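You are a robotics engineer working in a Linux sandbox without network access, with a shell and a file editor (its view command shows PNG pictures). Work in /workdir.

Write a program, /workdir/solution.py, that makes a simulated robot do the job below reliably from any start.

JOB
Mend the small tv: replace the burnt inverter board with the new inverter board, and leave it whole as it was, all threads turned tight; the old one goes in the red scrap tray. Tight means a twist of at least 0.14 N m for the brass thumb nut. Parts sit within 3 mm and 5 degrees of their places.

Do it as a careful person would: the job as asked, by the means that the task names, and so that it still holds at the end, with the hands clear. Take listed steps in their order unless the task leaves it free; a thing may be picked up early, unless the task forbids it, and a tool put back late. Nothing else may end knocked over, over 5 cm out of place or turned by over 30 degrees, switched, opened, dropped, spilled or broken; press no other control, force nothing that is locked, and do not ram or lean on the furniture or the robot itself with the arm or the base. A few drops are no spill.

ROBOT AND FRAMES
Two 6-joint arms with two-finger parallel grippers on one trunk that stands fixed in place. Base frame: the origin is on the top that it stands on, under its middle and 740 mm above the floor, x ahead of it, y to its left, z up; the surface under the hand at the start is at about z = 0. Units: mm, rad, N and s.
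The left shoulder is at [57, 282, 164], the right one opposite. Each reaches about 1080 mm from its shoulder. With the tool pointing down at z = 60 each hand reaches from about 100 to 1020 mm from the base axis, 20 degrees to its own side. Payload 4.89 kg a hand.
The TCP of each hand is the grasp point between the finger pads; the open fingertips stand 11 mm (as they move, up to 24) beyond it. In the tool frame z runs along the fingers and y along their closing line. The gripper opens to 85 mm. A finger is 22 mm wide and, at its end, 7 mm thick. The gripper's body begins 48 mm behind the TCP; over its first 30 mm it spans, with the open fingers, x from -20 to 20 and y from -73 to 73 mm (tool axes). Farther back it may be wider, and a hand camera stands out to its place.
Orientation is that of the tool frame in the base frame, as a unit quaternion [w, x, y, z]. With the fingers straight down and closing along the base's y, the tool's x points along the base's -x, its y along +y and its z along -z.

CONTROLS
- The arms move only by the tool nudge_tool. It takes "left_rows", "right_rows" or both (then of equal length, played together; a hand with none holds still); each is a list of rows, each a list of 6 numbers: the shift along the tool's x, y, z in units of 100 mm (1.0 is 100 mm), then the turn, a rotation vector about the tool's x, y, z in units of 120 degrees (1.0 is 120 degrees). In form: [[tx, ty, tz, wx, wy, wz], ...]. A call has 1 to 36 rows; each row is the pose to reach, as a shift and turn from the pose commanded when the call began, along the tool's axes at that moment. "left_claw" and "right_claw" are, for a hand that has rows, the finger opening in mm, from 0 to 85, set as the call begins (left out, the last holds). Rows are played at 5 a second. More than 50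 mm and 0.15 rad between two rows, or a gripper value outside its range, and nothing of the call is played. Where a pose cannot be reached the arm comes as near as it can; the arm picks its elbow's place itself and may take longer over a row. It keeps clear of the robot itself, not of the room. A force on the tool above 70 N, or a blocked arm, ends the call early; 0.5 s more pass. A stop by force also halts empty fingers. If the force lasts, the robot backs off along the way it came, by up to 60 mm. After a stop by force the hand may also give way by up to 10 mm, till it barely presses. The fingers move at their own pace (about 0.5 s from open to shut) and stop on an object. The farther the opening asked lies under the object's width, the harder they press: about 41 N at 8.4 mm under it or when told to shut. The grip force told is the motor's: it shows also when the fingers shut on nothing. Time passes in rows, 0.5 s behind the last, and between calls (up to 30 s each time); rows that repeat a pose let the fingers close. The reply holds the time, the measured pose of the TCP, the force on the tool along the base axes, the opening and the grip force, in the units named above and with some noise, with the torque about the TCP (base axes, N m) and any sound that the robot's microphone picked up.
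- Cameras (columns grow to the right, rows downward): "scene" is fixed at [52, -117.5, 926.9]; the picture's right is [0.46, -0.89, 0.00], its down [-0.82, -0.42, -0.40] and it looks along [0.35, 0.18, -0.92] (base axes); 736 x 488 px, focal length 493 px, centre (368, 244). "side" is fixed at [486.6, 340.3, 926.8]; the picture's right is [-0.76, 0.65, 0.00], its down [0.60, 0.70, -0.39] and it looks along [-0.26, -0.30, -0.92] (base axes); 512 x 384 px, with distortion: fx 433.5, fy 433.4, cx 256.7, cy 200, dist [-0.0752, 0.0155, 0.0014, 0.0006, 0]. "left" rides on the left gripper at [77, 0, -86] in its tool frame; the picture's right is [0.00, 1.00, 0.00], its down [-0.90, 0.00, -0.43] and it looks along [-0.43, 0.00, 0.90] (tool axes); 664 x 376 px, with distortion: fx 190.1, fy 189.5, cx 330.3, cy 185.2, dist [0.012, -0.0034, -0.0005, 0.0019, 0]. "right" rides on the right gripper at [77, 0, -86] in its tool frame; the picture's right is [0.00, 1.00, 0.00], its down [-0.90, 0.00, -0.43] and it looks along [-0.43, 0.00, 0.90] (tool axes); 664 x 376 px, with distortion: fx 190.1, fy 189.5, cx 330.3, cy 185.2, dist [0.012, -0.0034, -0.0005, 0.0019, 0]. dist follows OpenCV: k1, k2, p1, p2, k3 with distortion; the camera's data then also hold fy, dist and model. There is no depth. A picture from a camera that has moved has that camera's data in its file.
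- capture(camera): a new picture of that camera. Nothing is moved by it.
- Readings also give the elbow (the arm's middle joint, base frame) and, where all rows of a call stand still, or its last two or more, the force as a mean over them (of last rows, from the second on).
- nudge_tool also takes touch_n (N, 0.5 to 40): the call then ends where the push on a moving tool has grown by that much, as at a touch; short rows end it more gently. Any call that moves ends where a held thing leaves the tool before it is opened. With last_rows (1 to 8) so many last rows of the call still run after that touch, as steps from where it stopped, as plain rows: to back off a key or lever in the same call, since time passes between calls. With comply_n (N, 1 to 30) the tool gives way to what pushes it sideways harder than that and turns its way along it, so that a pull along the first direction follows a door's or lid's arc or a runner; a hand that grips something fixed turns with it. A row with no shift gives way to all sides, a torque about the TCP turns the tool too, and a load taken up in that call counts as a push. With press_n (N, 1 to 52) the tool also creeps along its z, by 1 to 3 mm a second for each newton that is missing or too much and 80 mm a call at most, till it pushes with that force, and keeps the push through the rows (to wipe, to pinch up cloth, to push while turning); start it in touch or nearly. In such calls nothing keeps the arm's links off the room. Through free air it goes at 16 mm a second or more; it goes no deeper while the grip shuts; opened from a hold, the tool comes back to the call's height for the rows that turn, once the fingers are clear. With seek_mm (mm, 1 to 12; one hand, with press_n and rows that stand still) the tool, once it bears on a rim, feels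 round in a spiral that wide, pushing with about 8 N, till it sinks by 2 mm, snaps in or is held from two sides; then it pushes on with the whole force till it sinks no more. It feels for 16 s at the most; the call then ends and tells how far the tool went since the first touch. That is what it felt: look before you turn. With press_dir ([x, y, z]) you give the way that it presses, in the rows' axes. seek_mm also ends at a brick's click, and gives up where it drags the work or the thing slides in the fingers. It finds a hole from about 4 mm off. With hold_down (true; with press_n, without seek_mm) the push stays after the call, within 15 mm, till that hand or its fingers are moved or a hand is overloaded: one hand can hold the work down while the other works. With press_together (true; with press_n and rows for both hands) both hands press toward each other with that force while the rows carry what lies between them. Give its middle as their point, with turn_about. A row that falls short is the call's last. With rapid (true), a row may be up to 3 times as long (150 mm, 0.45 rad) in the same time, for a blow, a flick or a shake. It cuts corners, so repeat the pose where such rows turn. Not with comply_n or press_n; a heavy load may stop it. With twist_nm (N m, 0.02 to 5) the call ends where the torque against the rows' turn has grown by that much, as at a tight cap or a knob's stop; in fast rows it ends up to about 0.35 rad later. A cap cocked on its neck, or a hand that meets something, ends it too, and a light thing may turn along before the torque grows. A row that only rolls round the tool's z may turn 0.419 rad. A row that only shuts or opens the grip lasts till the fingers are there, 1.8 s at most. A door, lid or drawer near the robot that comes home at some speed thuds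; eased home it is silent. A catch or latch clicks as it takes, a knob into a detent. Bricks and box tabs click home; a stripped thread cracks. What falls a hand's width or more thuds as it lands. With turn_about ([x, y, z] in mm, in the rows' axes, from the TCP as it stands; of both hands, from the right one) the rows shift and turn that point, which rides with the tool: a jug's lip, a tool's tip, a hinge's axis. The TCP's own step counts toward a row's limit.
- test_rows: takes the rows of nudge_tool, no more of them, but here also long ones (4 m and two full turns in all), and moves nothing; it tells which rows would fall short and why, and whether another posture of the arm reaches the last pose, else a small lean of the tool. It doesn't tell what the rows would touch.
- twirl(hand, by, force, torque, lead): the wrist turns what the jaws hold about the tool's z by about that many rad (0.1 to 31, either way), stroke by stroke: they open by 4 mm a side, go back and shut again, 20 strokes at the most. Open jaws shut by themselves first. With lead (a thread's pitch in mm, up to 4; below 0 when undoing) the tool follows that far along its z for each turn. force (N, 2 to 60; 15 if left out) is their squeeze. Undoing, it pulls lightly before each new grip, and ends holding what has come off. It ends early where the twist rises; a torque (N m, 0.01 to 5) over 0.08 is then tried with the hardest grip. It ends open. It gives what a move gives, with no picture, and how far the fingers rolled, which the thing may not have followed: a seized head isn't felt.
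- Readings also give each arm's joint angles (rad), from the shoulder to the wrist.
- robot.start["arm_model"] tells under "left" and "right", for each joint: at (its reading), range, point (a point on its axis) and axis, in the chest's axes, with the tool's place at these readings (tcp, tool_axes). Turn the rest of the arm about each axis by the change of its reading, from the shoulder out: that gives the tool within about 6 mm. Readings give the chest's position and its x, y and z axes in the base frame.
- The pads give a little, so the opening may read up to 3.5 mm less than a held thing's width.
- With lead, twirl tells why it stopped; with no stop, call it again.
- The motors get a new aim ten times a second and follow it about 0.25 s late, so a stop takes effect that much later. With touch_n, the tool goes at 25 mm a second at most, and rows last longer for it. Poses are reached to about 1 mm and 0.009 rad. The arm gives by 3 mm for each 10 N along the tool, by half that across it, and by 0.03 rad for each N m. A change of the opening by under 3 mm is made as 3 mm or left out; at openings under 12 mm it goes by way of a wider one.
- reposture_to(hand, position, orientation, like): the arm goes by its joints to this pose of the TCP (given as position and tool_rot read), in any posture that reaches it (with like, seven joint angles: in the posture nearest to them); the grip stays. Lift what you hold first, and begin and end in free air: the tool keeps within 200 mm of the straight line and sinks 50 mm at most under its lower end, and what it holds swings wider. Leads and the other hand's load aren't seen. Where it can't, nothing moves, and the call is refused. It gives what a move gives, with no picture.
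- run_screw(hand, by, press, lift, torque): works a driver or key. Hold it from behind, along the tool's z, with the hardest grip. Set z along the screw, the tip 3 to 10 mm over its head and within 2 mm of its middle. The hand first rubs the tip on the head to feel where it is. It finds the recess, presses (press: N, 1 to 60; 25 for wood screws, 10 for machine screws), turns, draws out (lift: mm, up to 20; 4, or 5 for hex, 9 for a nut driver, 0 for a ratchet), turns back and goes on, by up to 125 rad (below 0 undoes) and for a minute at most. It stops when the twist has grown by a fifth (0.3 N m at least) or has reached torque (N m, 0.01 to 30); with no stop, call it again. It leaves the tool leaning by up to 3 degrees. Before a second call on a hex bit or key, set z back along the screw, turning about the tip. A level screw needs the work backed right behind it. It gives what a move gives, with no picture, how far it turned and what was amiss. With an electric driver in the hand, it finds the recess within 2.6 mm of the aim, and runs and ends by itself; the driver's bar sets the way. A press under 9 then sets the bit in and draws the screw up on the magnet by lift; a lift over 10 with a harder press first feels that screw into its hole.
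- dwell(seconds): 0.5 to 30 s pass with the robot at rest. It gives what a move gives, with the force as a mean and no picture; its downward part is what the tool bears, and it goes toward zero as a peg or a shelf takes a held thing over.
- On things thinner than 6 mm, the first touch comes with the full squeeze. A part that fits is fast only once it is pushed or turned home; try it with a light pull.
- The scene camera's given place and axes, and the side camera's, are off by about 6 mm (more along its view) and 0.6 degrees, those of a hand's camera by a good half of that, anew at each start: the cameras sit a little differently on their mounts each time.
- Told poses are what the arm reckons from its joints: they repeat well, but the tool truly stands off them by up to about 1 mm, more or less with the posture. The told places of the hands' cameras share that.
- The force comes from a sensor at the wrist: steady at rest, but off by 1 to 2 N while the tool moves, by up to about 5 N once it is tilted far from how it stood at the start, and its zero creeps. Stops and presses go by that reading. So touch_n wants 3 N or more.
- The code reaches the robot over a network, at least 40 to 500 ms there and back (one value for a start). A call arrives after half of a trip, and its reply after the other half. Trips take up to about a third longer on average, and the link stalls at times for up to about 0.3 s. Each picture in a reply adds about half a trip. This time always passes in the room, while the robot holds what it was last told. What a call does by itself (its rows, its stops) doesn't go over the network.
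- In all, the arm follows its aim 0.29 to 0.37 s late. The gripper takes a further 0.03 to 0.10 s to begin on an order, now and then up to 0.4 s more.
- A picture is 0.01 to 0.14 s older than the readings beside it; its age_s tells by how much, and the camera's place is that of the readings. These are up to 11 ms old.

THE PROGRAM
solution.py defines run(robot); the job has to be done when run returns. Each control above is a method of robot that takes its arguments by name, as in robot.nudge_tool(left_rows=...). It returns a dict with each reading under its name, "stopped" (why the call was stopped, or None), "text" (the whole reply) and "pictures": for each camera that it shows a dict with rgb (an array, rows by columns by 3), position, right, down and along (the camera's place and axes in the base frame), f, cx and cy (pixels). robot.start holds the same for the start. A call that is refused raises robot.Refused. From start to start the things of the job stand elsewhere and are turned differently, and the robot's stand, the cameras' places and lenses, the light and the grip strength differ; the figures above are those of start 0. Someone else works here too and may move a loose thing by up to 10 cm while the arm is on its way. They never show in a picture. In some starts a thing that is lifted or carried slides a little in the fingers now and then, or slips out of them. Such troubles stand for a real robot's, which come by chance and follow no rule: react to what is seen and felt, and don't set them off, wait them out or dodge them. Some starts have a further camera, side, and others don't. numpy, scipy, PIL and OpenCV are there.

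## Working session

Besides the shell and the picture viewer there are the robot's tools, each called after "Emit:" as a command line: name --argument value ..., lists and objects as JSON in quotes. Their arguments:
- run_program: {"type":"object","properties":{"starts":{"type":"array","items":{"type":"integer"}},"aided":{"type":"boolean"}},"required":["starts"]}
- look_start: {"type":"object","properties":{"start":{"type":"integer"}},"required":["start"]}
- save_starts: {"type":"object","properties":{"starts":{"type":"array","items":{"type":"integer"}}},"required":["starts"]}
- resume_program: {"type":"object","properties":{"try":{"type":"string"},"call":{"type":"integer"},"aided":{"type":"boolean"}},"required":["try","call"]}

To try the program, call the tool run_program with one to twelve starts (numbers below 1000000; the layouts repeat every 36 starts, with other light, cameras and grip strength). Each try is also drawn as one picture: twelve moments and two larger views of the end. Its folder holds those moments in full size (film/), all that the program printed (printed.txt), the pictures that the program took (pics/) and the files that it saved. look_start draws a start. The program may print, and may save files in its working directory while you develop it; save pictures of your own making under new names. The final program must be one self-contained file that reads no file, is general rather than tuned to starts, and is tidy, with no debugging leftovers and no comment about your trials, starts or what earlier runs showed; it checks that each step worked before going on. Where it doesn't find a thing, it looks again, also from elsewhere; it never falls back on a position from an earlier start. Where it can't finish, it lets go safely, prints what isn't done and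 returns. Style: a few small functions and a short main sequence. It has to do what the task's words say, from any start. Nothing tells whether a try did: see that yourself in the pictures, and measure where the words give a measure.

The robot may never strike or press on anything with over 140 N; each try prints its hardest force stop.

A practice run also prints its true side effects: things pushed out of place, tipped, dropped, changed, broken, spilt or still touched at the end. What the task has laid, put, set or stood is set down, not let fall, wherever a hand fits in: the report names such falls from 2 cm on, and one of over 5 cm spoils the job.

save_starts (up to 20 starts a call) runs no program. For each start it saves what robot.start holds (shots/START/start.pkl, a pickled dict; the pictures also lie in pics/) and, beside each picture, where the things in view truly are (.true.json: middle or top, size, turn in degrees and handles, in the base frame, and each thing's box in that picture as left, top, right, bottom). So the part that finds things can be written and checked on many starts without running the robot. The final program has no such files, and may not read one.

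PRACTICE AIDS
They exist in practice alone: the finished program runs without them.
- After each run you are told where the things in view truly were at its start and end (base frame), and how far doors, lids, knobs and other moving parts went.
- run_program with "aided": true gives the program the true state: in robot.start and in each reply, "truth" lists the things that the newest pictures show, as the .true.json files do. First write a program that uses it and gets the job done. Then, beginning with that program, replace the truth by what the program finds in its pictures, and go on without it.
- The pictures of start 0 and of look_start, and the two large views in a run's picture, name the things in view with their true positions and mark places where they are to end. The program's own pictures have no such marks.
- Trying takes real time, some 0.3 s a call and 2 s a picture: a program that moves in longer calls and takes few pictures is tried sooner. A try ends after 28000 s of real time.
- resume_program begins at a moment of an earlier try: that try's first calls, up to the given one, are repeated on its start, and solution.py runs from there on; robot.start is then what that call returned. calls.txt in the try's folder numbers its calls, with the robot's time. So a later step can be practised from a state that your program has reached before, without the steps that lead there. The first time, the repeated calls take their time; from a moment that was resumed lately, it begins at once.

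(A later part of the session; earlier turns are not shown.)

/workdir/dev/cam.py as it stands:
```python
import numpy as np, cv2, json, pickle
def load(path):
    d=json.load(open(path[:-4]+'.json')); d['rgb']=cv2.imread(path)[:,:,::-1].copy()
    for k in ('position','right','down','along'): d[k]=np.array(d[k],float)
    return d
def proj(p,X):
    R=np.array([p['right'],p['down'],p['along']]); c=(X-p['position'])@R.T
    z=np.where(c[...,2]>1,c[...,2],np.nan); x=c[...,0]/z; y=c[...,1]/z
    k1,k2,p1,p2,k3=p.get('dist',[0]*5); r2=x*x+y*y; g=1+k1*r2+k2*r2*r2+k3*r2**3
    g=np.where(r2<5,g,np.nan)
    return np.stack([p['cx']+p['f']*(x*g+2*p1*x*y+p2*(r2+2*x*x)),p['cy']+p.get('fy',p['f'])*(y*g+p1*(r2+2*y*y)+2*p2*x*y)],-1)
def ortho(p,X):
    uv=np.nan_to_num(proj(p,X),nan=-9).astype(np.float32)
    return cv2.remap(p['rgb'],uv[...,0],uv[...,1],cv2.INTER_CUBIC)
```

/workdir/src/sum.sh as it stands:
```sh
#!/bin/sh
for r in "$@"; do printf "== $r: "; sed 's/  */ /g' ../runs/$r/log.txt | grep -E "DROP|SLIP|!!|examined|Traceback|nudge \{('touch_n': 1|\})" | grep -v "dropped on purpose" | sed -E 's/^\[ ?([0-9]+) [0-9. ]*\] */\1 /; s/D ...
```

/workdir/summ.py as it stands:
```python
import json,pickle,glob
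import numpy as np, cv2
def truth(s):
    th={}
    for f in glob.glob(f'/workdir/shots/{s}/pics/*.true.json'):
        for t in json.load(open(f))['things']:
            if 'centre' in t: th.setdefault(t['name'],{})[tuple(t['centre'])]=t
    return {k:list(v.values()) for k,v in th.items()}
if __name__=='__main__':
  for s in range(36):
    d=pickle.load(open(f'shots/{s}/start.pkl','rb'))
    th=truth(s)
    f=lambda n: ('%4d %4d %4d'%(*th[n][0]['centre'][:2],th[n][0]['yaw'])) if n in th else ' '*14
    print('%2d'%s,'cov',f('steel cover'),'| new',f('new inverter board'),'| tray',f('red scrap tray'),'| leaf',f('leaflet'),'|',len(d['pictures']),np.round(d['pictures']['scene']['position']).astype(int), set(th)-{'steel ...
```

Emit:
run_program --starts '[160,161,162,163,164,165,166,167,168,169,170,171]' --aided true

```text
start 160: the program ran to its end; ended at 1278 s after 268 calls; force stops 0; side effects: none; picture: runs/025_start160/film.png
truly, at the start (base frame, mm): small television middle [279.0, -162.0, 32.0], turned -92.0 degrees; new inverter board middle [157.0, 120.0, 7.0], turned 138.0 degrees; insulating frame middle [229.0, -160.0, 46.0], turned -92.0 degrees; steel cover middle [229.0, -160.0, 59.0], turned -92.0 degrees; brass thumb nut middle [231.0, -108.0, 61.0], turned -92.0 degrees; brass thumb nut middle [227.0, -212.0, 61.0], turned -92.0 degrees; burnt inverter board middle [229.0, -160.0, 44.0], turned -92.0 degrees; red scrap tray top [408.0, 188.0, 4.0], turned -114.0 degrees; leaflet middle [551.0, -177.0, 133.0], turned -85.0 degrees; red scrap tray middle [408.0, 188.0, 13.0], turned -114.0 degrees
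truly, at the end (base frame, mm): small television middle [278.0, -160.0, 32.0], turned -92.0 degrees; new inverter board middle [227.0, -159.0, 44.0], turned -93.0 degrees; insulating frame middle [227.0, -159.0, 46.0], turned -92.0 degrees; steel cover middle [228.0, -159.0, 59.0], turned -93.0 degrees; brass thumb nut middle [230.0, -106.0, 61.0], turned -146.0 degrees; brass thumb nut middle [225.0, -210.0, 61.0], turned 44.0 degrees; burnt inverter board middle [407.0, 188.0, 11.0], turned -114.0 degrees; red scrap tray top [408.0, 188.0, 4.0], turned -114.0 degrees; leaflet middle [551.0, -177.0, 133.0], turned -85.0 degrees
The TV is mended.
clock 1277.5 real 1297

start 161: the program ran to its end; ended at 1245 s after 254 calls; force stops 0; side effects: none; picture: runs/025_start161/film.png
truly, at the start (base frame, mm): small television middle [214.0, -147.0, 32.0], turned -96.0 degrees; new inverter board middle [0.0, 178.0, 7.0], turned -82.0 degrees; insulating frame middle [164.0, -142.0, 46.0], turned -96.0 degrees; steel cover middle [164.0, -142.0, 59.0], turned -96.0 degrees; brass thumb nut middle [170.0, -90.0, 61.0], turned -96.0 degrees; brass thumb nut middle [159.0, -193.0, 61.0], turned -96.0 degrees; burnt inverter board middle [164.0, -142.0, 44.0], turned -96.0 degrees; red scrap tray top [251.0, 168.0, 4.0], turned 13.0 degrees; leaflet middle [474.0, 106.0, 133.0], turned -91.0 degrees; red scrap tray middle [251.0, 168.0, 13.0], turned 13.0 degrees
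truly, at the end (base frame, mm): small television middle [212.0, -145.0, 32.0], turned -96.0 degrees; new inverter board middle [163.0, -140.0, 44.0], turned -96.0 degrees; insulating frame middle [163.0, -140.0, 46.0], turned -95.0 degrees; steel cover middle [162.0, -139.0, 59.0], turned -96.0 degrees; brass thumb nut middle [168.0, -88.0, 61.0], turned 47.0 degrees; brass thumb nut middle [157.0, -191.0, 61.0], turned -11.0 degrees; burnt inverter board middle [250.0, 168.0, 11.0], turned -167.0 degrees; red scrap tray top [251.0, 168.0, 4.0], turned 13.0 degrees; red scrap tray middle [251.0, 168.0, 13.0], turned 13.0 degrees
The TV is mended.
clock 1245.4 real 1316

start 162: the program ran to its end; ended at 1284 s after 291 calls; force stops 0; side effects: none; picture: runs/025_start162/film.png
truly, at the start (base frame, mm): small television middle [203.0, -155.0, 32.0], turned -100.0 degrees; new inverter board middle [42.0, 199.0, 7.0], turned -169.0 degrees; insulating frame middle [154.0, -147.0, 46.0], turned -100.0 degrees; steel cover middle [154.0, -147.0, 59.0], turned -100.0 degrees; brass thumb nut middle [163.0, -96.0, 61.0], turned -100.0 degrees; brass thumb nut middle [145.0, -198.0, 61.0], turned -100.0 degrees; red scrap tray top [257.0, 249.0, 4.0], turned -101.0 degrees; leaflet middle [488.0, 25.0, 133.0], turned -99.0 degrees
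truly, at the end (base frame, mm): small television middle [201.0, -154.0, 32.0], turned -100.0 degrees; new inverter board middle [152.0, -146.0, 44.0], turned -100.0 degrees; insulating frame middle [152.0, -146.0, 46.0], turned -100.0 degrees; steel cover middle [153.0, -146.0, 59.0], turned -100.0 degrees; brass thumb nut middle [161.0, -94.0, 61.0], turned -137.0 degrees; brass thumb nut middle [143.0, -196.0, 61.0], turned 39.0 degrees; burnt inverter board middle [258.0, 250.0, 11.0], turned 79.0 degrees; red scrap tray top [258.0, 249.0, 4.0], turned -101.0 degrees; leaflet middle [488.0, 25.0, 133.0], turned -99.0 degrees
The TV is mended.
clock 1283.6 real 1370

start 163: the program ran to its end; ended at 1067 s after 241 calls; force stops 0; side effects: none; picture: runs/025_start163/film.png
truly, at the start (base frame, mm): small television middle [280.0, -165.0, 32.0], turned -127.0 degrees; new inverter board middle [129.0, 153.0, 7.0], turned -51.0 degrees; insulating frame middle [240.0, -135.0, 46.0], turned -127.0 degrees; steel cover middle [240.0, -135.0, 59.0], turned -127.0 degrees; brass thumb nut middle [271.0, -93.0, 61.0], turned -127.0 degrees; brass thumb nut middle [209.0, -177.0, 61.0], turned -127.0 degrees; red scrap tray top [434.0, 232.0, 4.0], turned -91.0 degrees; leaflet middle [623.0, -118.0, 133.0], turned -89.0 degrees; red scrap tray middle [434.0, 232.0, 13.0], turned -91.0 degrees
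truly, at the end (base frame, mm): small television middle [278.0, -163.0, 32.0], turned -127.0 degrees; new inverter board middle [238.0, -133.0, 44.0], turned -127.0 degrees; insulating frame middle [239.0, -133.0, 46.0], turned -127.0 degrees; steel cover middle [239.0, -132.0, 59.0], turned -127.0 degrees; brass thumb nut middle [270.0, -91.0, 61.0], turned -163.0 degrees; brass thumb nut middle [207.0, -174.0, 61.0], turned -169.0 degrees; red scrap tray top [434.0, 232.0, 4.0], turned -91.0 degrees; leaflet middle [623.0, -118.0, 133.0], turned -89.0 degrees
The TV is mended.
clock 1067.2 real 1283

start 164: the program ran to its end; ended at 620 s after 146 calls; force stops 0; side effects: none; picture: runs/025_start164/film.png
truly, at the start (base frame, mm): small television middle [294.0, 19.0, 32.0], turned -29.0 degrees; new inverter board middle [187.0, 432.0, 7.0], turned 52.0 degrees; insulating frame middle [270.0, -25.0, 46.0], turned -29.0 degrees; steel cover middle [270.0, -25.0, 59.0], turned -29.0 degrees; brass thumb nut middle [224.0, 0.0, 61.0], turned -29.0 degrees; brass thumb nut middle [315.0, -50.0, 61.0], turned -29.0 degrees; burnt inverter board middle [270.0, -25.0, 44.0], turned -29.0 degrees; red scrap tray top [416.0, 415.0, 4.0], turned -97.0 degrees; leaflet middle [623.0, 101.0, 133.0], turned -87.0 degrees; red scrap tray middle [416.0, 415.0, 13.0], turned -97.0 degrees
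truly, at the end (base frame, mm): small television middle [293.0, 19.0, 32.0], turned -29.0 degrees; new inverter board middle [187.0, 432.0, 7.0], turned 52.0 degrees; insulating frame middle [255.0, -263.0, 8.0], turned 27.0 degrees; steel cover middle [223.0, -146.0, 6.0], turned -62.0 degrees; brass thumb nut middle [195.0, 27.0, 37.0], turned -30.0 degrees; brass thumb nut middle [352.0, -61.0, 37.0], turned -30.0 degrees; burnt inverter board middle [416.0, 415.0, 11.0], turned -97.0 degrees; red scrap tray top [416.0, 415.0, 4.0], turned -97.0 degrees; red scrap tray middle [416.0, 415.0, 13.0], turned -97.0 degrees; leaflet middle [623.0, 101.0, 133.0], turned -87.0 degrees
Stopped: the new board is out of reach. Not done: mounting the new board; mounting the insulating frame; mounting the steel cover; fastening a thumb nut; fastening a thumb nut.
clock 619.8 real 716

start 165: the program ran to its end; ended at 618 s after 148 calls; force stops 0; side effects: none; picture: runs/025_start165/film.png
truly, at the start (base frame, mm): small television middle [263.0, -116.0, 32.0], turned -44.0 degrees; new inverter board middle [144.0, 291.0, 7.0], turned 6.0 degrees; insulating frame middle [229.0, -152.0, 46.0], turned -44.0 degrees; steel cover middle [229.0, -152.0, 59.0], turned -44.0 degrees; brass thumb nut middle [191.0, -116.0, 61.0], turned -44.0 degrees; brass thumb nut middle [266.0, -188.0, 61.0], turned -44.0 degrees; burnt inverter board middle [229.0, -152.0, 44.0], turned -44.0 degrees; red scrap tray top [424.0, 225.0, 4.0], turned -89.0 degrees; leaflet middle [604.0, 16.0, 133.0], turned -90.0 degrees; red scrap tray middle [424.0, 225.0, 13.0], turned -89.0 degrees
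truly, at the end (base frame, mm): small television middle [263.0, -116.0, 32.0], turned -44.0 degrees; new inverter board middle [144.0, 291.0, 7.0], turned 6.0 degrees; insulating frame middle [371.0, 9.0, 8.0], turned -39.0 degrees; steel cover middle [208.0, -305.0, 6.0], turned -69.0 degrees; brass thumb nut middle [169.0, -82.0, 37.0], turned -44.0 degrees; brass thumb nut middle [300.0, -208.0, 37.0], turned -44.0 degrees; burnt inverter board middle [424.0, 225.0, 11.0], turned 91.0 degrees; red scrap tray top [424.0, 225.0, 4.0], turned -89.0 degrees; red scrap tray middle [424.0, 225.0, 13.0], turned -89.0 degrees; leaflet middle [604.0, 16.0, 133.0], turned -90.0 degrees
Stopped: the new board is out of reach. Not done: mounting the new board; mounting the insulating frame; mounting the steel cover; fastening a thumb nut; fastening a thumb nut.
clock 618.1 real 738

start 166: the program ran to its end; ended at 1172 s after 243 calls; force stops 0; side effects: none; picture: runs/025_start166/film.png
truly, at the start (base frame, mm): small television middle [252.0, -180.0, 32.0], turned -106.0 degrees; new inverter board middle [116.0, 146.0, 7.0], turned 95.0 degrees; insulating frame middle [204.0, -167.0, 46.0], turned -106.0 degrees; steel cover middle [204.0, -167.0, 59.0], turned -106.0 degrees; brass thumb nut middle [218.0, -117.0, 61.0], turned -106.0 degrees; brass thumb nut middle [189.0, -217.0, 61.0], turned -106.0 degrees; burnt inverter board middle [204.0, -167.0, 44.0], turned -106.0 degrees; red scrap tray top [366.0, 147.0, 4.0], turned -72.0 degrees; leaflet middle [568.0, -15.0, 133.0], turned -90.0 degrees; red scrap tray middle [366.0, 147.0, 13.0], turned -72.0 degrees
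truly, at the end (base frame, mm): small television middle [250.0, -179.0, 32.0], turned -106.0 degrees; new inverter board middle [202.0, -165.0, 44.0], turned -106.0 degrees; insulating frame middle [202.0, -165.0, 46.0], turned -106.0 degrees; steel cover middle [202.0, -165.0, 59.0], turned -106.0 degrees; brass thumb nut middle [216.0, -115.0, 61.0], turned -144.0 degrees; brass thumb nut middle [187.0, -215.0, 61.0], turned -147.0 degrees; burnt inverter board middle [367.0, 147.0, 11.0], turned 108.0 degrees; red scrap tray top [366.0, 147.0, 4.0], turned -72.0 degrees
The TV is mended.
clock 1172.3 real 1251

start 167: the program ran to its end; ended at 615 s after 141 calls; force stops 0; side effects: none; picture: runs/025_start167/film.png
truly, at the start (base frame, mm): small television middle [291.0, 40.0, 32.0], turned -98.0 degrees; new inverter board middle [145.0, 284.0, 7.0], turned -12.0 degrees; insulating frame middle [241.0, 47.0, 46.0], turned -98.0 degrees; steel cover middle [241.0, 47.0, 59.0], turned -98.0 degrees; brass thumb nut middle [249.0, 99.0, 61.0], turned -98.0 degrees; brass thumb nut middle [234.0, -4.0, 61.0], turned -98.0 degrees; burnt inverter board middle [241.0, 47.0, 44.0], turned -98.0 degrees; red scrap tray top [322.0, 456.0, 4.0], turned -63.0 degrees; leaflet middle [577.0, 34.0, 133.0], turned -94.0 degrees; red scrap tray middle [322.0, 456.0, 13.0], turned -63.0 degrees
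truly, at the end (base frame, mm): small television middle [290.0, 41.0, 32.0], turned -98.0 degrees; new inverter board middle [145.0, 284.0, 7.0], turned -12.0 degrees; insulating frame middle [327.0, 272.0, 8.0], turned -4.0 degrees; steel cover middle [113.0, 119.0, 6.0], turned -55.0 degrees; brass thumb nut middle [262.0, 137.0, 37.0], turned -98.0 degrees; brass thumb nut middle [237.0, -42.0, 37.0], turned -99.0 degrees; burnt inverter board middle [322.0, 457.0, 11.0], turned 117.0 degrees; red scrap tray top [322.0, 456.0, 4.0], turned -63.0 degrees; red scrap tray middle [322.0, 456.0, 13.0], turned -63.0 degrees
Stopped: the new board is out of reach. Not done: mounting the new board; mounting the insulating frame; mounting the steel cover; fastening a thumb nut; fastening a thumb nut.
clock 614.6 real 783

start 168: the program ran to its end; ended at 1314 s after 321 calls; force stops 1, the hardest at 92 N; side effects: none; picture: runs/025_start168/film.png
truly, at the start (base frame, mm): small television middle [240.0, -89.0, 32.0], turned -87.0 degrees; new inverter board middle [44.0, 85.0, 7.0], turned 179.0 degrees; insulating frame middle [190.0, -92.0, 46.0], turned -87.0 degrees; steel cover middle [190.0, -92.0, 59.0], turned -87.0 degrees; brass thumb nut middle [187.0, -40.0, 61.0], turned -87.0 degrees; brass thumb nut middle [193.0, -144.0, 61.0], turned -87.0 degrees; red scrap tray top [332.0, 243.0, 4.0], turned -96.0 degrees; leaflet middle [586.0, 9.0, 133.0], turned -99.0 degrees; red scrap tray middle [332.0, 243.0, 13.0], turned -96.0 degrees
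truly, at the end (base frame, mm): small television middle [239.0, -87.0, 32.0], turned -87.0 degrees; new inverter board middle [189.0, -91.0, 44.0], turned -87.0 degrees; insulating frame middle [189.0, -90.0, 46.0], turned -87.0 degrees; steel cover middle [189.0, -91.0, 59.0], turned -87.0 degrees; brass thumb nut middle [186.0, -38.0, 61.0], turned 53.0 degrees; brass thumb nut middle [191.0, -142.0, 61.0], turned 50.0 degrees; burnt inverter board middle [332.0, 242.0, 11.0], turned -96.0 degrees; red scrap tray top [332.0, 243.0, 4.0], turned -96.0 degrees; leaflet middle [586.0, 9.0, 133.0], turned -99.0 degrees
The TV is mended.
clock 1314.1 real 1463

start 169: the program ran to its end; ended at 1247 s after 272 calls; force stops 0; side effects: none; picture: runs/025_start169/film.png
truly, at the start (base frame, mm): small television middle [245.0, -128.0, 32.0], turned -90.0 degrees; new inverter board middle [170.0, 206.0, 7.0], turned -167.0 degrees; insulating frame middle [195.0, -128.0, 46.0], turned -90.0 degrees; steel cover middle [195.0, -128.0, 59.0], turned -90.0 degrees; brass thumb nut middle [195.0, -76.0, 61.0], turned -90.0 degrees; brass thumb nut middle [194.0, -180.0, 61.0], turned -90.0 degrees; red scrap tray top [392.0, 251.0, 4.0], turned -92.0 degrees; leaflet middle [578.0, -54.0, 133.0], turned -90.0 degrees; red scrap tray middle [392.0, 251.0, 13.0], turned -92.0 degrees
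truly, at the end (base frame, mm): small television middle [243.0, -126.0, 32.0], turned -91.0 degrees; new inverter board middle [193.0, -127.0, 44.0], turned -91.0 degrees; insulating frame middle [194.0, -126.0, 46.0], turned -91.0 degrees; steel cover middle [193.0, -126.0, 59.0], turned -91.0 degrees; brass thumb nut middle [194.0, -74.0, 61.0], turned -6.0 degrees; brass thumb nut middle [192.0, -178.0, 61.0], turned 30.0 degrees; burnt inverter board middle [392.0, 251.0, 11.0], turned 88.0 degrees; red scrap tray top [392.0, 251.0, 4.0], turned -92.0 degrees; leaflet middle [578.0, -54.0, 133.0], turned -90.0 degrees
The TV is mended.
clock 1247.4 real 1284

start 170: the program ran to its end; ended at 1192 s after 266 calls; force stops 0; side effects: none; picture: runs/025_start170/film.png
truly, at the start (base frame, mm): small television middle [286.0, -115.0, 32.0], turned -138.0 degrees; new inverter board middle [94.0, 189.0, 7.0], turned 106.0 degrees; insulating frame middle [253.0, -78.0, 46.0], turned -138.0 degrees; steel cover middle [253.0, -78.0, 59.0], turned -138.0 degrees; brass thumb nut middle [292.0, -43.0, 61.0], turned -138.0 degrees; brass thumb nut middle [214.0, -113.0, 61.0], turned -138.0 degrees; burnt inverter board middle [253.0, -78.0, 44.0], turned -138.0 degrees; red scrap tray top [364.0, 286.0, 4.0], turned -124.0 degrees; red scrap tray middle [364.0, 286.0, 13.0], turned -124.0 degrees; leaflet middle [605.0, -28.0, 133.0], turned -93.0 degrees
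truly, at the end (base frame, mm): small television middle [284.0, -113.0, 32.0], turned -138.0 degrees; new inverter board middle [252.0, -75.0, 44.0], turned -139.0 degrees; insulating frame middle [252.0, -75.0, 46.0], turned -139.0 degrees; steel cover middle [252.0, -75.0, 59.0], turned -139.0 degrees; brass thumb nut middle [290.0, -41.0, 61.0], turned -179.0 degrees; brass thumb nut middle [212.0, -110.0, 61.0], turned -180.0 degrees; burnt inverter board middle [365.0, 286.0, 11.0], turned 56.0 degrees; red scrap tray top [364.0, 286.0, 4.0], turned -124.0 degrees; leaflet middle [605.0, -28.0, 133.0], turned -93.0 degrees
The TV is mended.
clock 1192.1 real 1298

start 171: the program ran to its end; ended at 1188 s after 269 calls; force stops 0; side effects: none; picture: runs/025_start171/film.png
truly, at the start (base frame, mm): small television middle [291.0, -171.0, 32.0], turned -60.0 degrees; new inverter board middle [235.0, 118.0, 7.0], turned 156.0 degrees; insulating frame middle [248.0, -196.0, 46.0], turned -60.0 degrees; steel cover middle [248.0, -196.0, 59.0], turned -60.0 degrees; brass thumb nut middle [222.0, -150.0, 61.0], turned -60.0 degrees; brass thumb nut middle [274.0, -241.0, 61.0], turned -60.0 degrees; red scrap tray top [290.0, 353.0, 4.0], turned -116.0 degrees; leaflet middle [611.0, -74.0, 133.0], turned -93.0 degrees
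truly, at the end (base frame, mm): small television middle [290.0, -169.0, 32.0], turned -60.0 degrees; new inverter board middle [246.0, -195.0, 44.0], turned -60.0 degrees; insulating frame middle [247.0, -194.0, 46.0], turned -60.0 degrees; steel cover middle [247.0, -194.0, 59.0], turned -60.0 degrees; brass thumb nut middle [221.0, -148.0, 61.0], turned -99.0 degrees; brass thumb nut middle [272.0, -239.0, 61.0], turned -104.0 degrees; burnt inverter board middle [311.0, 344.0, 11.0], turned 64.0 degrees; red scrap tray top [290.0, 353.0, 4.0], turned -116.0 degrees; leaflet middle [611.0, -74.0, 133.0], turned -93.0 degrees
The TV is mended.
clock 1188.3 real 1363
```

```bash
cd /workdir/src; ./sum.sh 025_start16{0,1,2,3,4,5,6,7,8,9} 025_start17{0,1}; for s in 164 165 167; do tail -12 ../runs/025_start$s/log.txt | cut -c1-260; echo; done; ls ../shots | tr '\n' ' '
```

```text
== 025_start160: 
== 025_start161: 
== 025_start162: 196 SLIP;196 !part slipped out of the fingers;211 ex z6 t0;
== 025_start163: 
== 025_start164: 145 !! choose_grasp DeadEnd the new board is out of reach;
== 025_start165: 147 !! choose_grasp DeadEnd the new board is out of reach;
== 025_start166: 
== 025_start167: 140 !! choose_grasp DeadEnd the new board is out of reach;
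== 025_start168: 138 nudge {} [ 87.5 32.1 108.2 -151.7 2.1 -2.7] left joints ;138 !left hand did not get where it was sent: stopped in row;161 ex z7 t0;161 !new board did not stay at its place;226 SLIP;226 !part slipped out of the fingers;241 ex z6 t0;
== 025_start169: 
== 025_start170: 
== 025_start171: 
[135  612.3]   X no reach [ 184.   426.1   28.7 -127.9   20.     0. ] wrist -161 left hand would fall short: row 4, 5, 6, 7, 8, 9, 10, 11 (row 4: the arm would meet the robot's body; short by 46.0 mm and 0.489 rad; no clear posture
[136  612.3]   X no reach [183.  433.8  28.7 142.1  20.    0. ] wrist 106 left hand would fall short: row 5, 6, 7, 8, 9, 10, 11, 12, 13, 14 (row 5: the arm would meet the robot's body; short by 16.0 mm and 0.262 rad; no clea
[137  612.3]   X no reach [191.7 427.1  28.7 -37.9  20.    0. ] wrist -71 left hand would fall short: row 3, 4, 5, 6, 7, 8, 9, 10 (row 3: the arm would meet the robot's body; short by 55.0 mm and 0.227 rad; no clear posture 
[138  612.3]   X no reach [193.  437.7  28.4  52.1  35.    0. ] wrist 15 left hand would fall short: row 4, 5, 6, 7, 8, 9, 10, 11, 12 (row 4: the arm would meet the robot's body; short by 24.0 mm and 0.262 rad; no clear pos
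[139  612.3]   X no reach [ 181.7  423.2   28.4 -127.9   35.     0. ] wrist -159 left hand would fall short: row 3, 4, 5, 6, 7, 8, 9, 10 (row 3: the arm would meet the robot's body; short by 73.0 mm and 0.227 rad; no clear posture 
[140  612.3]   X no reach [180.1 436.1  28.4 142.1  35.    0. ] wrist 105 left hand would fall short: row 5, 6, 7, 8, 9, 10, 11, 12, 13, 14, 15 (row 5: the arm would meet the robot's body; short by 7.0 mm and 0.122 rad; no c
[141  612.3]   X no reach [194.6 424.8  28.4 -37.9  35.    0. ] wrist -70 left hand would fall short: row 2, 3, 4, 6, 7, 8, 9, 10 (row 2: the arm would meet the robot's body; short by 8.0 mm and 0.035 rad; another posture of
[142  612.3]   X no reach [194.7 439.8  26.9  52.1  48.   -0. ] wrist 14 left hand would fall short: row 4, 5, 6, 7, 10, 11, 12, 13 (row 4: the arm would meet the robot's body; short by 6.0 mm and 0.07 rad; another posture 
[143  612.3]   X no reach [ 180.1  421.1   26.9 -127.9   48.     0. ] wrist -158 left hand would fall short: row 3, 4, 5, 6, 7, 8, 9, 10, 11 (row 3: the arm would meet the robot's body; short by 65.0 mm and 0.192 rad; no clear post
[144  612.3]   X no reach [178.  437.7  26.9 142.1  48.    0. ] wrist 104 left hand would fall short: row 6, 7, 8, 9, 10, 11, 12, 13, 14, 15, 16, 17 (row 6: the arm would meet the robot's body; short by 13.0 mm and 0.227 rad
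[145  612.3]   X no reach [196.8 423.1  26.9 -37.9  48.   -0. ] wrist -69 left hand would fall short: row 3, 4, 8, 9, 10, 11 (row 3: the arm would meet the robot's body; short by 67.0 mm and 0.262 rad; another posture of the
[145  612.3]   !! choose_grasp DeadEnd the new board is out of reach

[137  613.5]   X no reach [ 139.3  288.7   28.7 -172.8   20.     0. ] wrist -144 left hand would fall short: row 11, 12, 13, 14, 15, 16, 17, 18 (row 11: the arm would meet the robot's body; short by 7.0 mm and 0.0 rad; no clear pos
[138  613.5]   X no reach [144.  294.9  28.7  97.2  20.   -0. ] wrist 123 left hand would fall short: row 5, 6, 7, 8, 9, 10, 11, 12 (row 5: the arm would meet the robot's body; short by 28.0 mm and 0.0 rad; no clear posture 
[139  613.5]   X no reach [145.4 284.   28.7 -82.8  20.    0. ] wrist -55 left hand would fall short: row 8, 9 (row 8: the arm would meet the robot's body; short by 7.0 mm and 0.0 rad; another posture of the arm reaches the 
[140  613.5]   X no reach [153.8 290.6  28.4   7.2  35.    0. ] wrist 31 left hand would fall short: row 7, 8, 9, 10, 11, 12, 13, 14 (row 7: the arm would meet the robot's body; short by 53.0 mm and 0.122 rad; no clear post
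[141  613.5]   X no reach [ 135.6  288.3   28.4 -172.8   35.     0. ] wrist -143 left hand would fall short: row 13, 14, 15, 16, 17, 18, 19, 20 (row 13: the arm would meet the robot's body; short by 41.0 mm and 0.14 rad; no clear p
[142  613.5]   X no reach [143.6 298.5  28.4  97.2  35.    0. ] wrist 123 left hand would fall short: row 5, 6, 7, 8, 9, 10, 11, 12 (row 5: the arm would meet the robot's body; short by 58.0 mm and 0.087 rad; no clear postur
[143  613.5]   X no reach [145.9 280.3  28.4 -82.8  35.    0. ] wrist -54 left hand would fall short: row 10, 11 (row 10: the arm would meet the robot's body; short by 29.0 mm and 0.052 rad; another posture of the arm reache
[144  613.5]   X no reach [156.5 290.9  26.9   7.2  48.    0. ] wrist 30 left hand would fall short: row 7, 8, 9, 10, 11, 12, 13, 14, 15 (row 7: the arm would meet the robot's body; short by 44.0 mm and 0.0 rad; another pos
[145  613.5]   X no reach [ 132.9  287.9   26.9 -172.8   48.     0. ] wrist -142 left hand would fall short: row 13, 14, 15, 16, 17, 18, 19, 20, 21 (row 13: the arm would meet the robot's body; short by 22.0 mm and 0.0 rad; no clea
[146  613.5]   X no reach [143.2 301.2  26.9  97.2  48.    0. ] wrist 122 left hand would fall short: row 5, 6, 7, 8, 9, 10, 11, 12, 13 (row 5: the arm would meet the robot's body; short by 47.0 mm and 0.0 rad; no clear post
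[147  613.5]   X no reach [146.2 277.6  26.9 -82.8  48.    0. ] wrist -54 left hand would fall short: row 10, 11 (row 10: the arm would meet the robot's body; short by 22.0 mm and 0.0 rad; another posture of the arm reaches 
[147  613.5]   !! choose_grasp DeadEnd the new board is out of reach

[132  605.0]   X no reach [141.  285.9  28.7 168.1  20.   -0. ] wrist -163 left hand would fall short: row 5, 6, 7, 8, 9, 10, 11, 12 (row 5: the arm would meet the robot's body; short by 21.0 mm and 0.0 rad; no clear posture 
[133  605.0]   X no reach [147.5 290.1  28.7  78.1  20.    0. ] wrist 104 left hand would fall short: row 5, 6, 7, 8, 9, 10, 11, 12 (row 5: the arm would meet the robot's body; short by 18.0 mm and 0.0 rad; no clear posture 
[134  605.0]   X no reach [ 145.2  279.4   28.7 -101.9   20.     0. ] wrist -73 left hand would fall short: row 8, 9, 14, 15 (row 8: the arm would meet the robot's body; short by 11.0 mm and 0.0 rad; no clear posture reaches the l
[135  605.0]   X no reach [155.3 282.9  28.4 -11.9  35.    0. ] wrist 13 left hand would fall short: row 6, 7 (row 6: the arm would meet the robot's body; short by 48.0 mm and 0.07 rad; another posture of the arm reaches th
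[135  605.0]   X no reach [137.4 286.7  28.4 168.1  35.    0. ] wrist -162 left hand would fall short: row 6, 7 (row 6: the arm would meet the robot's body; short by 48.0 mm and 0.07 rad; another posture of the arm reaches th
[136  605.0]   X no reach [148.3 293.8  28.4  78.1  35.    0. ] wrist 103 left hand would fall short: row 6, 7, 8, 9, 10, 11, 12, 13 (row 6: the arm would meet the robot's body; short by 53.0 mm and 0.122 rad; no clear postu
[137  605.0]   X no reach [ 144.5  275.8   28.4 -101.9   35.     0. ] wrist -72 left hand would fall short: row 9, 10 (row 9: the arm would meet the robot's body; short by 30.0 mm and 0.035 rad; another posture of the arm reaches 
[138  605.0]   X no reach [158.  282.3  26.9 -11.9  48.   -0. ] wrist 13 left hand would fall short: row 6, 7, 8 (row 6: the arm would meet the robot's body; short by 29.0 mm and 0.017 rad; another posture of the arm reache
[138  605.0]   X no reach [134.7 287.2  26.9 168.1  48.    0. ] wrist -161 left hand would fall short: row 6, 7, 8 (row 6: the arm would meet the robot's body; short by 29.0 mm and 0.017 rad; another posture of the arm reache
[139  605.0]   X no reach [148.8 296.4  26.9  78.1  48.    0. ] wrist 102 left hand would fall short: row 5, 6, 7, 8, 9, 10, 11, 12, 13 (row 5: the arm would meet the robot's body; short by 32.0 mm and 0.0 rad; no clear post
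[140  605.0]   X no reach [ 143.9  273.2   26.9 -101.9   48.     0. ] wrist -72 left hand would fall short: row 9, 10 (row 9: the arm would meet the robot's body; short by 13.0 mm and 0.0 rad; another posture of the arm reaches th
[140  605.0]   !! choose_grasp DeadEnd the new board is out of reach

0 1 10 11 12 13 14 15 16 17 18 19 2 20 21 22 23 24 25 26 27 28 29 3 30 31 32 33 34 35 4 5 6 7 8 9 
```

View /workdir/runs/025_start164/film.png

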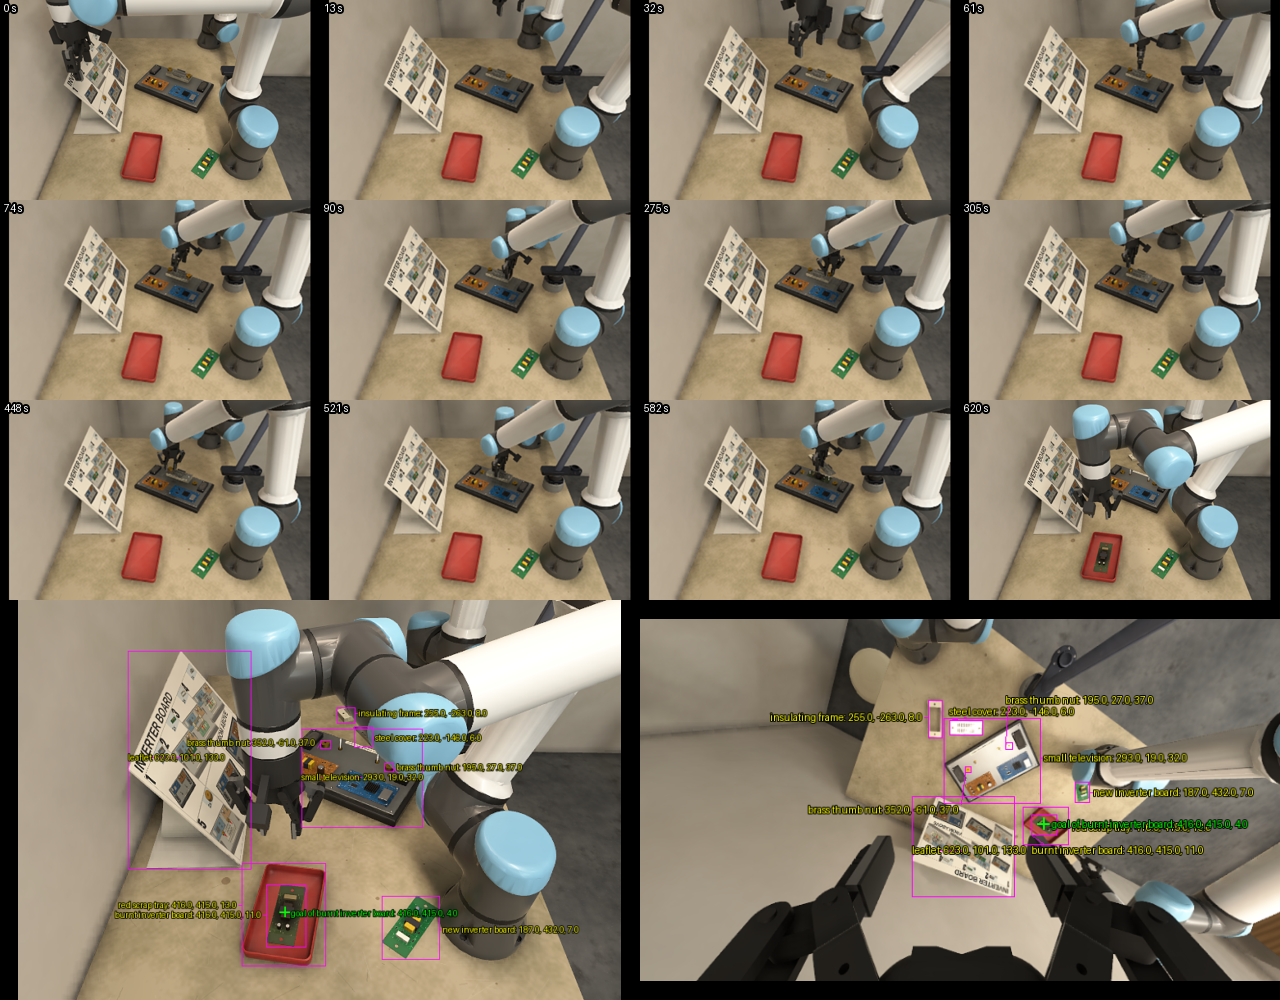

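```bash
cd /workdir/src; diff good1/c_motion.py c_motion.py; ls ../runs | grep -E "start(20|21|23|56|57|59|92|93)$"; for r in $(ls ../runs | grep -E "start(20|21|23|56|57|59)$"); do echo "== $r $(tail -2 ../runs/$r/printed.txt | tr '\n' ' ' | cut -c1-150)"; grep -E "choose_grasp ->" ../runs/$r/log.txt 2>/dev/null | sed -n 6,7p | cut -c1-200; done; sed -n 1,400p ../runs/025_start168/log.txt | grep -n -B12 -A30 "nudge {}" | cut -c1-420
```

```text
35c35,36
<     """Waypoints of the left hand. It makes wide swings close to its base, clear of the post and the leaflet."""
---
>     """Waypoints of the left hand. It leans as little as it can on the way, and makes wide swings
>     close to its base, clear of the post and the leaflet."""
37,40c38,44
<     swing = abs(end[0] - start[0])
<     lane = max(INNER_LANE, min(start[1], end[1]) - 8 * (swing - NARROW_SWING))
<     corners = [start, end] if swing < NARROW_SWING else [start, *(np.r_[p[0], lane, p[2:]] for p in (start, end)), end]
<     path = np.vstack([np.linspace(p, q, 10) for p, q in zip(corners, corners[1:])])
---
>     lean = np.clip(0, *np.sort([a[4:], b[4:]], axis=0))
>     corners = [np.r_[p[:4], lean] for p in (start, end)]
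>     swing = abs(end[0] - start[0]) - NARROW_SWING
>     if swing > 0:
>         lane = max(INNER_LANE, min(start[1], end[1]) - 8 * swing)
>         corners[1:1] = [np.r_[p[0], lane, p[2:]] for p in corners]
>     path = np.vstack([start, *(np.linspace(p, q, 10) for p, q in zip(corners, corners[1:])), end])
51a56
>     turn /= 1 + abs(path[:, 4]).max() / 120  # yaw and roll add up once the hand is pitched
114,115c119,120
<     def travel(self, target, dip=lambda path: 0, **options):
<         """Go to a target, on the way lower by what dip gives for each point of the route."""
---
>     def travel(self, target, dip=None, **options):
>         """Go to a target, on the way lower by what dip gives for each point of the route if the arm can."""
117c122,125
<         path[1:-1, 2] -= dip(path[1:-1, :3])
---
>         if dip:
>             low = path.copy()
>             low[2:-2, 2] -= dip(path[2:-2, :3])
>             path = low if self.can_follow(low) else path
128,132c136,137
<     def can_reach(self, target):
<         """Whether the hand can travel to above the target and come down to it."""
<         if abs(wrist(target)) > WRIST_RANGE:
<             return False
<         path = [*spaced(route(self.aim, above(target)), 80, 35), *spaced([above(target), target], 14, 35)]
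---
>     def can_follow(self, path, *then):
>         rows = self.rows([*spaced(path, 85, 40), *then])
134c139
<             return 'fall short' not in self.robot.test_rows(**{self.name + '_rows': self.rows(path)})['text']
---
>             return 'fall short' not in self.robot.test_rows(**{self.name + '_rows': rows})['text']
136a142,146
> 
>     def can_reach(self, target):
>         """Whether the hand can travel to above the target and come down to it."""
>         descent = np.linspace(above(target), target, 7)[1:]
>         return abs(wrist(target)) < WRIST_RANGE and self.can_follow(route(self.aim, above(target)), *descent)
016_start20
016_start21
017_start20
018_start21
021_start56
021_start57
021_start59
024_start92
024_start93
== 016_start20 9.9  [{'name': 'new inverter board', 'centre': [187.0, 432.0, 7.0], 'size': [124.0, 50.0, 15.0], 'yaw': 52.0, 'tilt': 0, 'foot_top_z': [0.0, 15.0]}] r
== 016_start21 32.0  [{'name': 'new inverter board', 'centre': [143.0, 292.0, 81.0], 'size': [124.0, 50.0, 15.0], 'yaw': 6.0, 'tilt': 0, 'foot_top_z': [73.0, 88.0]}]
== 017_start20 0 60 out 15 every row is in reach real 10 {'nudge_tool': (5, 7), 'test_rows': (10, 3)} 
== 018_start21 clock 357.2 real 475 {'nudge_tool': (71, 174), 'capture': (21, 35), 'test_rows': (12, 3), 'twirl': (3, 257)} 
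== 021_start56 Stopped: there is no room to set a toppled thumb nut upright. Not done: toss. clock 302.6 real 376 
== 021_start57 Stopped: the fingers met something above the thumb nut. Not done: toss. clock 712.9 real 711 
[325  446.8]       choose_grasp -> G[ 0.   0.  25.7  0.   0.   0. ] <lambda>
[381  482.6]       choose_grasp -> G[-6.   0.  25.7  0.   0.   0. ] <lambda>
== 021_start59 The TV is mended. clock 592.4 real 609 
97-[124  616.1]     lower -> 0.5 at [331.5 241.4  31.2 -95.8  -0.3  -0.3] F [-0.2, 0.0, 0.4]
98-[127  619.4]     look -> hand [331.2 241.5 108.1 -95.8  -0.4  -0.2] open 40.0
99-[127  619.4]     seen_as_before -> scrap tray [330.9 242.3   0.  -95.9   0.    0. ] agree [0.93] true [332, 243, 13] -96 tilt 0
100-[127  619.4]     seen_as_before -> burnt board [331.2 242.1   4.  -95.8   0.    0. ] agree [0.97] true [332, 242, 11] -96 tilt 0
101-[127  619.4] bring new board[  43.7   85.9    0.  -180.4    0.     0. ] on_studs 
102-[129  619.4]   choose_grasp -> G[ 0.   0.  26.3  0.   0.   0. ] on_studs
103-[129  619.4]   pick new board[  43.7   85.9    0.  -180.4    0.     0. ] G[ 0.   0.  26.3  0.   0.   0. ] 
104-[131  636.7]     look -> hand [ 43.4  86.2 107.8 179.5   0.3  -0.5] open 40.0
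105-[131  636.7]     seen_as_before -> new board [ 43.6  84.8   0.  179.6   0.    0. ] agree [0.94] true [44, 85, 7] 179 tilt 0
106-[133  643.4]     come_down_on -> 0.3 at [ 43.4  84.8  27.4 179.4  -0.1   0.2]
107-[134  644.7]     grip -> 26 25.9
108-[135  649.7]   put new board[ 43.6  84.8   0.  179.6   0.    0. ] on_studs 
109:[138  652.1]     nudge {} [  87.5   32.1  108.2 -151.7    2.1   -2.7] left joints allow a turn about the tool's z of: [1.396, -2.618] | stops so far: 1, the hardest at 92 N | stopped in row 8 (left hand): the force on the tool passed its limit at 92 N (the readings are from after the stop); the commanded pose is now the measured one
110-[138  652.1]     !! hover Trouble the left hand did not get where it was sent: stopped in row 8 (left hand): the force on the tool passed its limit at 92 N (the readings are from after the stop); the commanded pose is now the measured one
111-[138  652.1] recover new board[ 43.6  84.8   0.  179.6   0.    0. ] 
112-[140  653.1]   look -> hand [  87.4   32.7  108.1 -151.8    2.2   -3. ] open 31.7
113-[140  653.1]   seen_in_hand -> new board [  87.6   34.4   81.6 -151.8    2.2   -3. ] moved [ 0. -0. -0.  0. -0. -0.] agree 0.07 NONE true [80, 31, 87] 171 tilt 6
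114-[140  653.1]   seen_as_before -> TV None true [240, -88, 32] -87 tilt 0
115-[140  653.1]   put new board[  87.6   34.4   81.6 -151.8    2.2   -3. ] aside 
116-[144  660.7]     look -> hand [ 71.4 135.1 105.6  28.    1.5   1.9] open 31.7
117-[144  660.7]     seen_in_hand -> new board [ 70.4 135.6  79.   28.    1.5   1.9] moved [0. 0. 0. 0. 0. 0.] agree 0.06 NONE true [78, 138, 85] -11 tilt 0
118-[144  660.7]     hover -> [ 80.2 130.7   0.   30.    0.    0. ]
119-[146  667.9]     lower -> 1.5 at [ 72.4 134.1  28.1  28.6   1.2   1.5] F [-0.3, -0.2, 1.5]
120-[149  671.2]     look -> hand [ 73.1 134.3 108.   28.6   1.2   1.4] open 40.0
121-[149  671.2]     seen_as_before -> new board None true [74, 136, 87] -26 tilt 0
122-[149  671.2]     find new board[ 71.6 134.4   0.   28.6   0.    0. ] 
123-[152  675.3]       look -> hand [ 70.6 131.6 170.2 -62.1   0.6  -0.3] open 85.3
124-[155  684.2]       look -> hand [ 39.9 131.4 108.5 -67.8   0.7  -0.6] open 85.3
125-[158  688.6]       look -> hand [ 40.8 131.5 108.6  52.1   0.2   0.5] open 85.3
126-[161  696.2]       look -> hand [ 40.7 131.1 108.1 172.4  -0.2  -0.1] open 85.3
127-[161  696.2]       examined -> new board [ 36.9 205.7  -0.1 -11.    0.3   0.7] agree [0.86, 0.95, 0.84] true [37, 206, 7] -11 tilt 0
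128-[161  696.2]     !! put Trouble the new board did not stay at its place
129-[161  696.2] recover new board[ 36.9 205.7  -0.1 -11.    0.3   0.7] 
130-[164  706.3]   look -> hand [ 40.7 131.1 108.1 172.4  -0.2  -0.1] open 85.3
131-[164  706.3]   seen_as_before -> TV None true [240, -88, 32] -87 tilt 0
132-[164  706.3] bring new board[ 36.9 205.7  -0.1 -11.    0.3   0.7] on_studs 
133-[167  706.3]   X no reach [ 38.  210.7  28.6  79.1  19.3   0.3] wrist 145 left hand would fall short: row 9, 10, 11, 12, 13, 14, 15 (row 9: the arm would meet the robot's body; short by 3.0 mm and 0.75 rad; no clear posture 
134-[169  706.3]   choose_grasp -> G[ -0.   -5.5  28.7 -90.   20.    0. ] aside
135-[169  706.3]   pick new board[ 36.9 205.7  -0.1 -11.    0.3   0.7] G[ -0.   -5.5  28.7 -90.   20.    0. ] 
136-[171  712.1]     look -> hand [  36.2  199.3  109.2 -101.2   20.6   -0.2] open 36.7
137-[171  712.1]     seen_as_before -> new board [ 36.8 206.   -0.1 -10.9   0.3   0.7] agree [0.88] true [37, 206, 7] -11 tilt 0
138-[173  719.1]     come_down_on -> 2.2 at [  35.6  200.4   30.6 -101.2   20.6   -0.4]
139-[174  720.3]     grip -> 32 32.0
```

```bash
cd /workdir/src; cat lab.py; ls ../runs/025_start168/pics | sed -n 1,200p | tr '\n' ' ' | cut -c1-1500; sed -n 134,141p ../runs/025_start168/calls.txt | cut -c1-900
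```

```text
import sys,glob,ast,re,time,pickle
sys.path.insert(0,'/workdir/dev'); sys.path.insert(0,'/workdir')
import os
for part in ('a_head','b_vision','c_motion','d_things'):
    if os.path.exists(f'/workdir/src/{part}.py'): exec(open(f'/workdir/src/{part}.py').read())
from cam import load; from mont import mont
from summ import truth
np.set_printoptions(suppress=True,precision=2,linewidth=170)
def pics(run):
    """pictures of an x1 run: tag, opening, hand pose, truth, file"""
    f=sorted(glob.glob(f'/workdir/runs/{run}/pics/*left.png'))[1:]; out=[]
    for l,x in zip([l for l in open(f'/workdir/runs/{run}/log.txt') if l.startswith('PIC')],f):
        m=re.match(r'PIC \d+ (\S+) (\S+) (\[.*?\]) (.*)',l); out.append((m[1],float(m[2]),np.array(eval(m[3])),eval(m[4]),x))
    return out
def draw(v,items,scale=3,crop=None,mask=False):
    im=v.picture['rgb'][:,:,::-1].copy()
    if mask: im[v.clear==0]=im[v.clear==0]//2+np.uint8([60,0,60])
    im=cv2.resize(im,None,fx=scale,fy=scale,interpolation=cv2.INTER_CUBIC)
    for shape,p in items:
        px=v.project(placed(p,v.outline(shape,p))); _,_,st,off=v.edges(shape,p,2)
        for q,s,f in zip(px,st,off):
            cv2.circle(im,tuple(np.round(((q+.5)*scale-.5)*4).astype(int).tolist()),4,((255,255,0) if s>2.5 and abs(f)<.8 else (0,0,255)) if s==s else (255,0,255),-1,cv2.LINE_AA,2)
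    if crop: im=im[int(crop[1]*scale):int(crop[3]*scale),int(crop[0]*scale):int(crop[2]*scale)]
    return im

def looks(run):
    """(file, hand pose, log line, mount) per look of a dev run"""
    L=open(f'/workdir/runs/{run}/log.txt').read().split('\n')
    f=sorted(glob.glob(f'/workdir/runs/{run}/pics/*left.png'))[1:]
    m=[eval(l.split('mount ')[1]) for l in L if 'calibrate -> True' in l]
    ls=[l for l in L if 'look -> hand' in l]
    return [(x,arr(l,'hand '),l,np.array(m[-1] if m else [0]*6,float)) for x,l in zip(f,ls)]
def arr(l,key):
    return np.array(re.search(re.escape(key)+r'\[(.*?)\]',l)[1].replace(',',' ').split(),float)
def hview(k,o):
    v=View(load(k[0]),k[3].copy()); v.hide_fingers(k[1][:3],o); return v
000_left.json 000_left.png 000_right.json 000_right.png 000_scene.json 000_scene.png 000_side.json 000_side.png 008_left.json 008_left.png 012_left.json 012_left.png 015_left.json 015_left.png 020_left.json 020_left.png 025_left.json 025_left.png 028_left.json 028_left.png 032_left.json 032_left.png 035_left.json 035_left.png 039_left.json 039_left.png 042_left.json 042_left.png 047_left.json 047_left.png 062_left.json 062_left.png 067_left.json 067_left.png 072_left.json 072_left.png 086_left.json 086_left.png 091_left.json 091_left.png 095_left.json 095_left.png 104_left.json 104_left.png 109_left.json 109_left.png 113_left.json 113_left.png 122_left.json 122_left.png 127_left.json 127_left.png 132_left.json 132_left.png 141_left.json 141_left.png 146_left.json 146_left.png 151_left.json 151_left.png 160_left.json 160_left.png 164_left.json 164_left.png 170_left.json 170_left.png 173_left.json 173_left.png 176_left.json 176_left.png 179_left.json 179_left.png 182_left.json 182_left.png 185_left.json 185_left.png 193_left.json 193_left.png 201_left.json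 201_left.png 206_left.json 206_left.png 210_left.json 210_left.png 219_left.json 219_left.png 224_left.json 224_left.png 228_left.json 228_left.png 237_left.json 237_left.png 242_left.json 242_left.png 246_left.json 246_left.png 254_left.json 254_left.png 257_left.json 257_left.png 260_left.json 260_left.png 263_left.json 263_left.png 266_left.json 266_left.png 271_left.json 271_left.png 279_left.json 279_left.png 284_left.js
134 644.7 s nudge_tool
135 649.7 s nudge_tool
136 649.9 s test_rows
137 650.0 s test_rows
138 652.1 s nudge_tool
139 653.1 s nudge_tool
140 653.3 s capture
141 654.8 s test_rows
```

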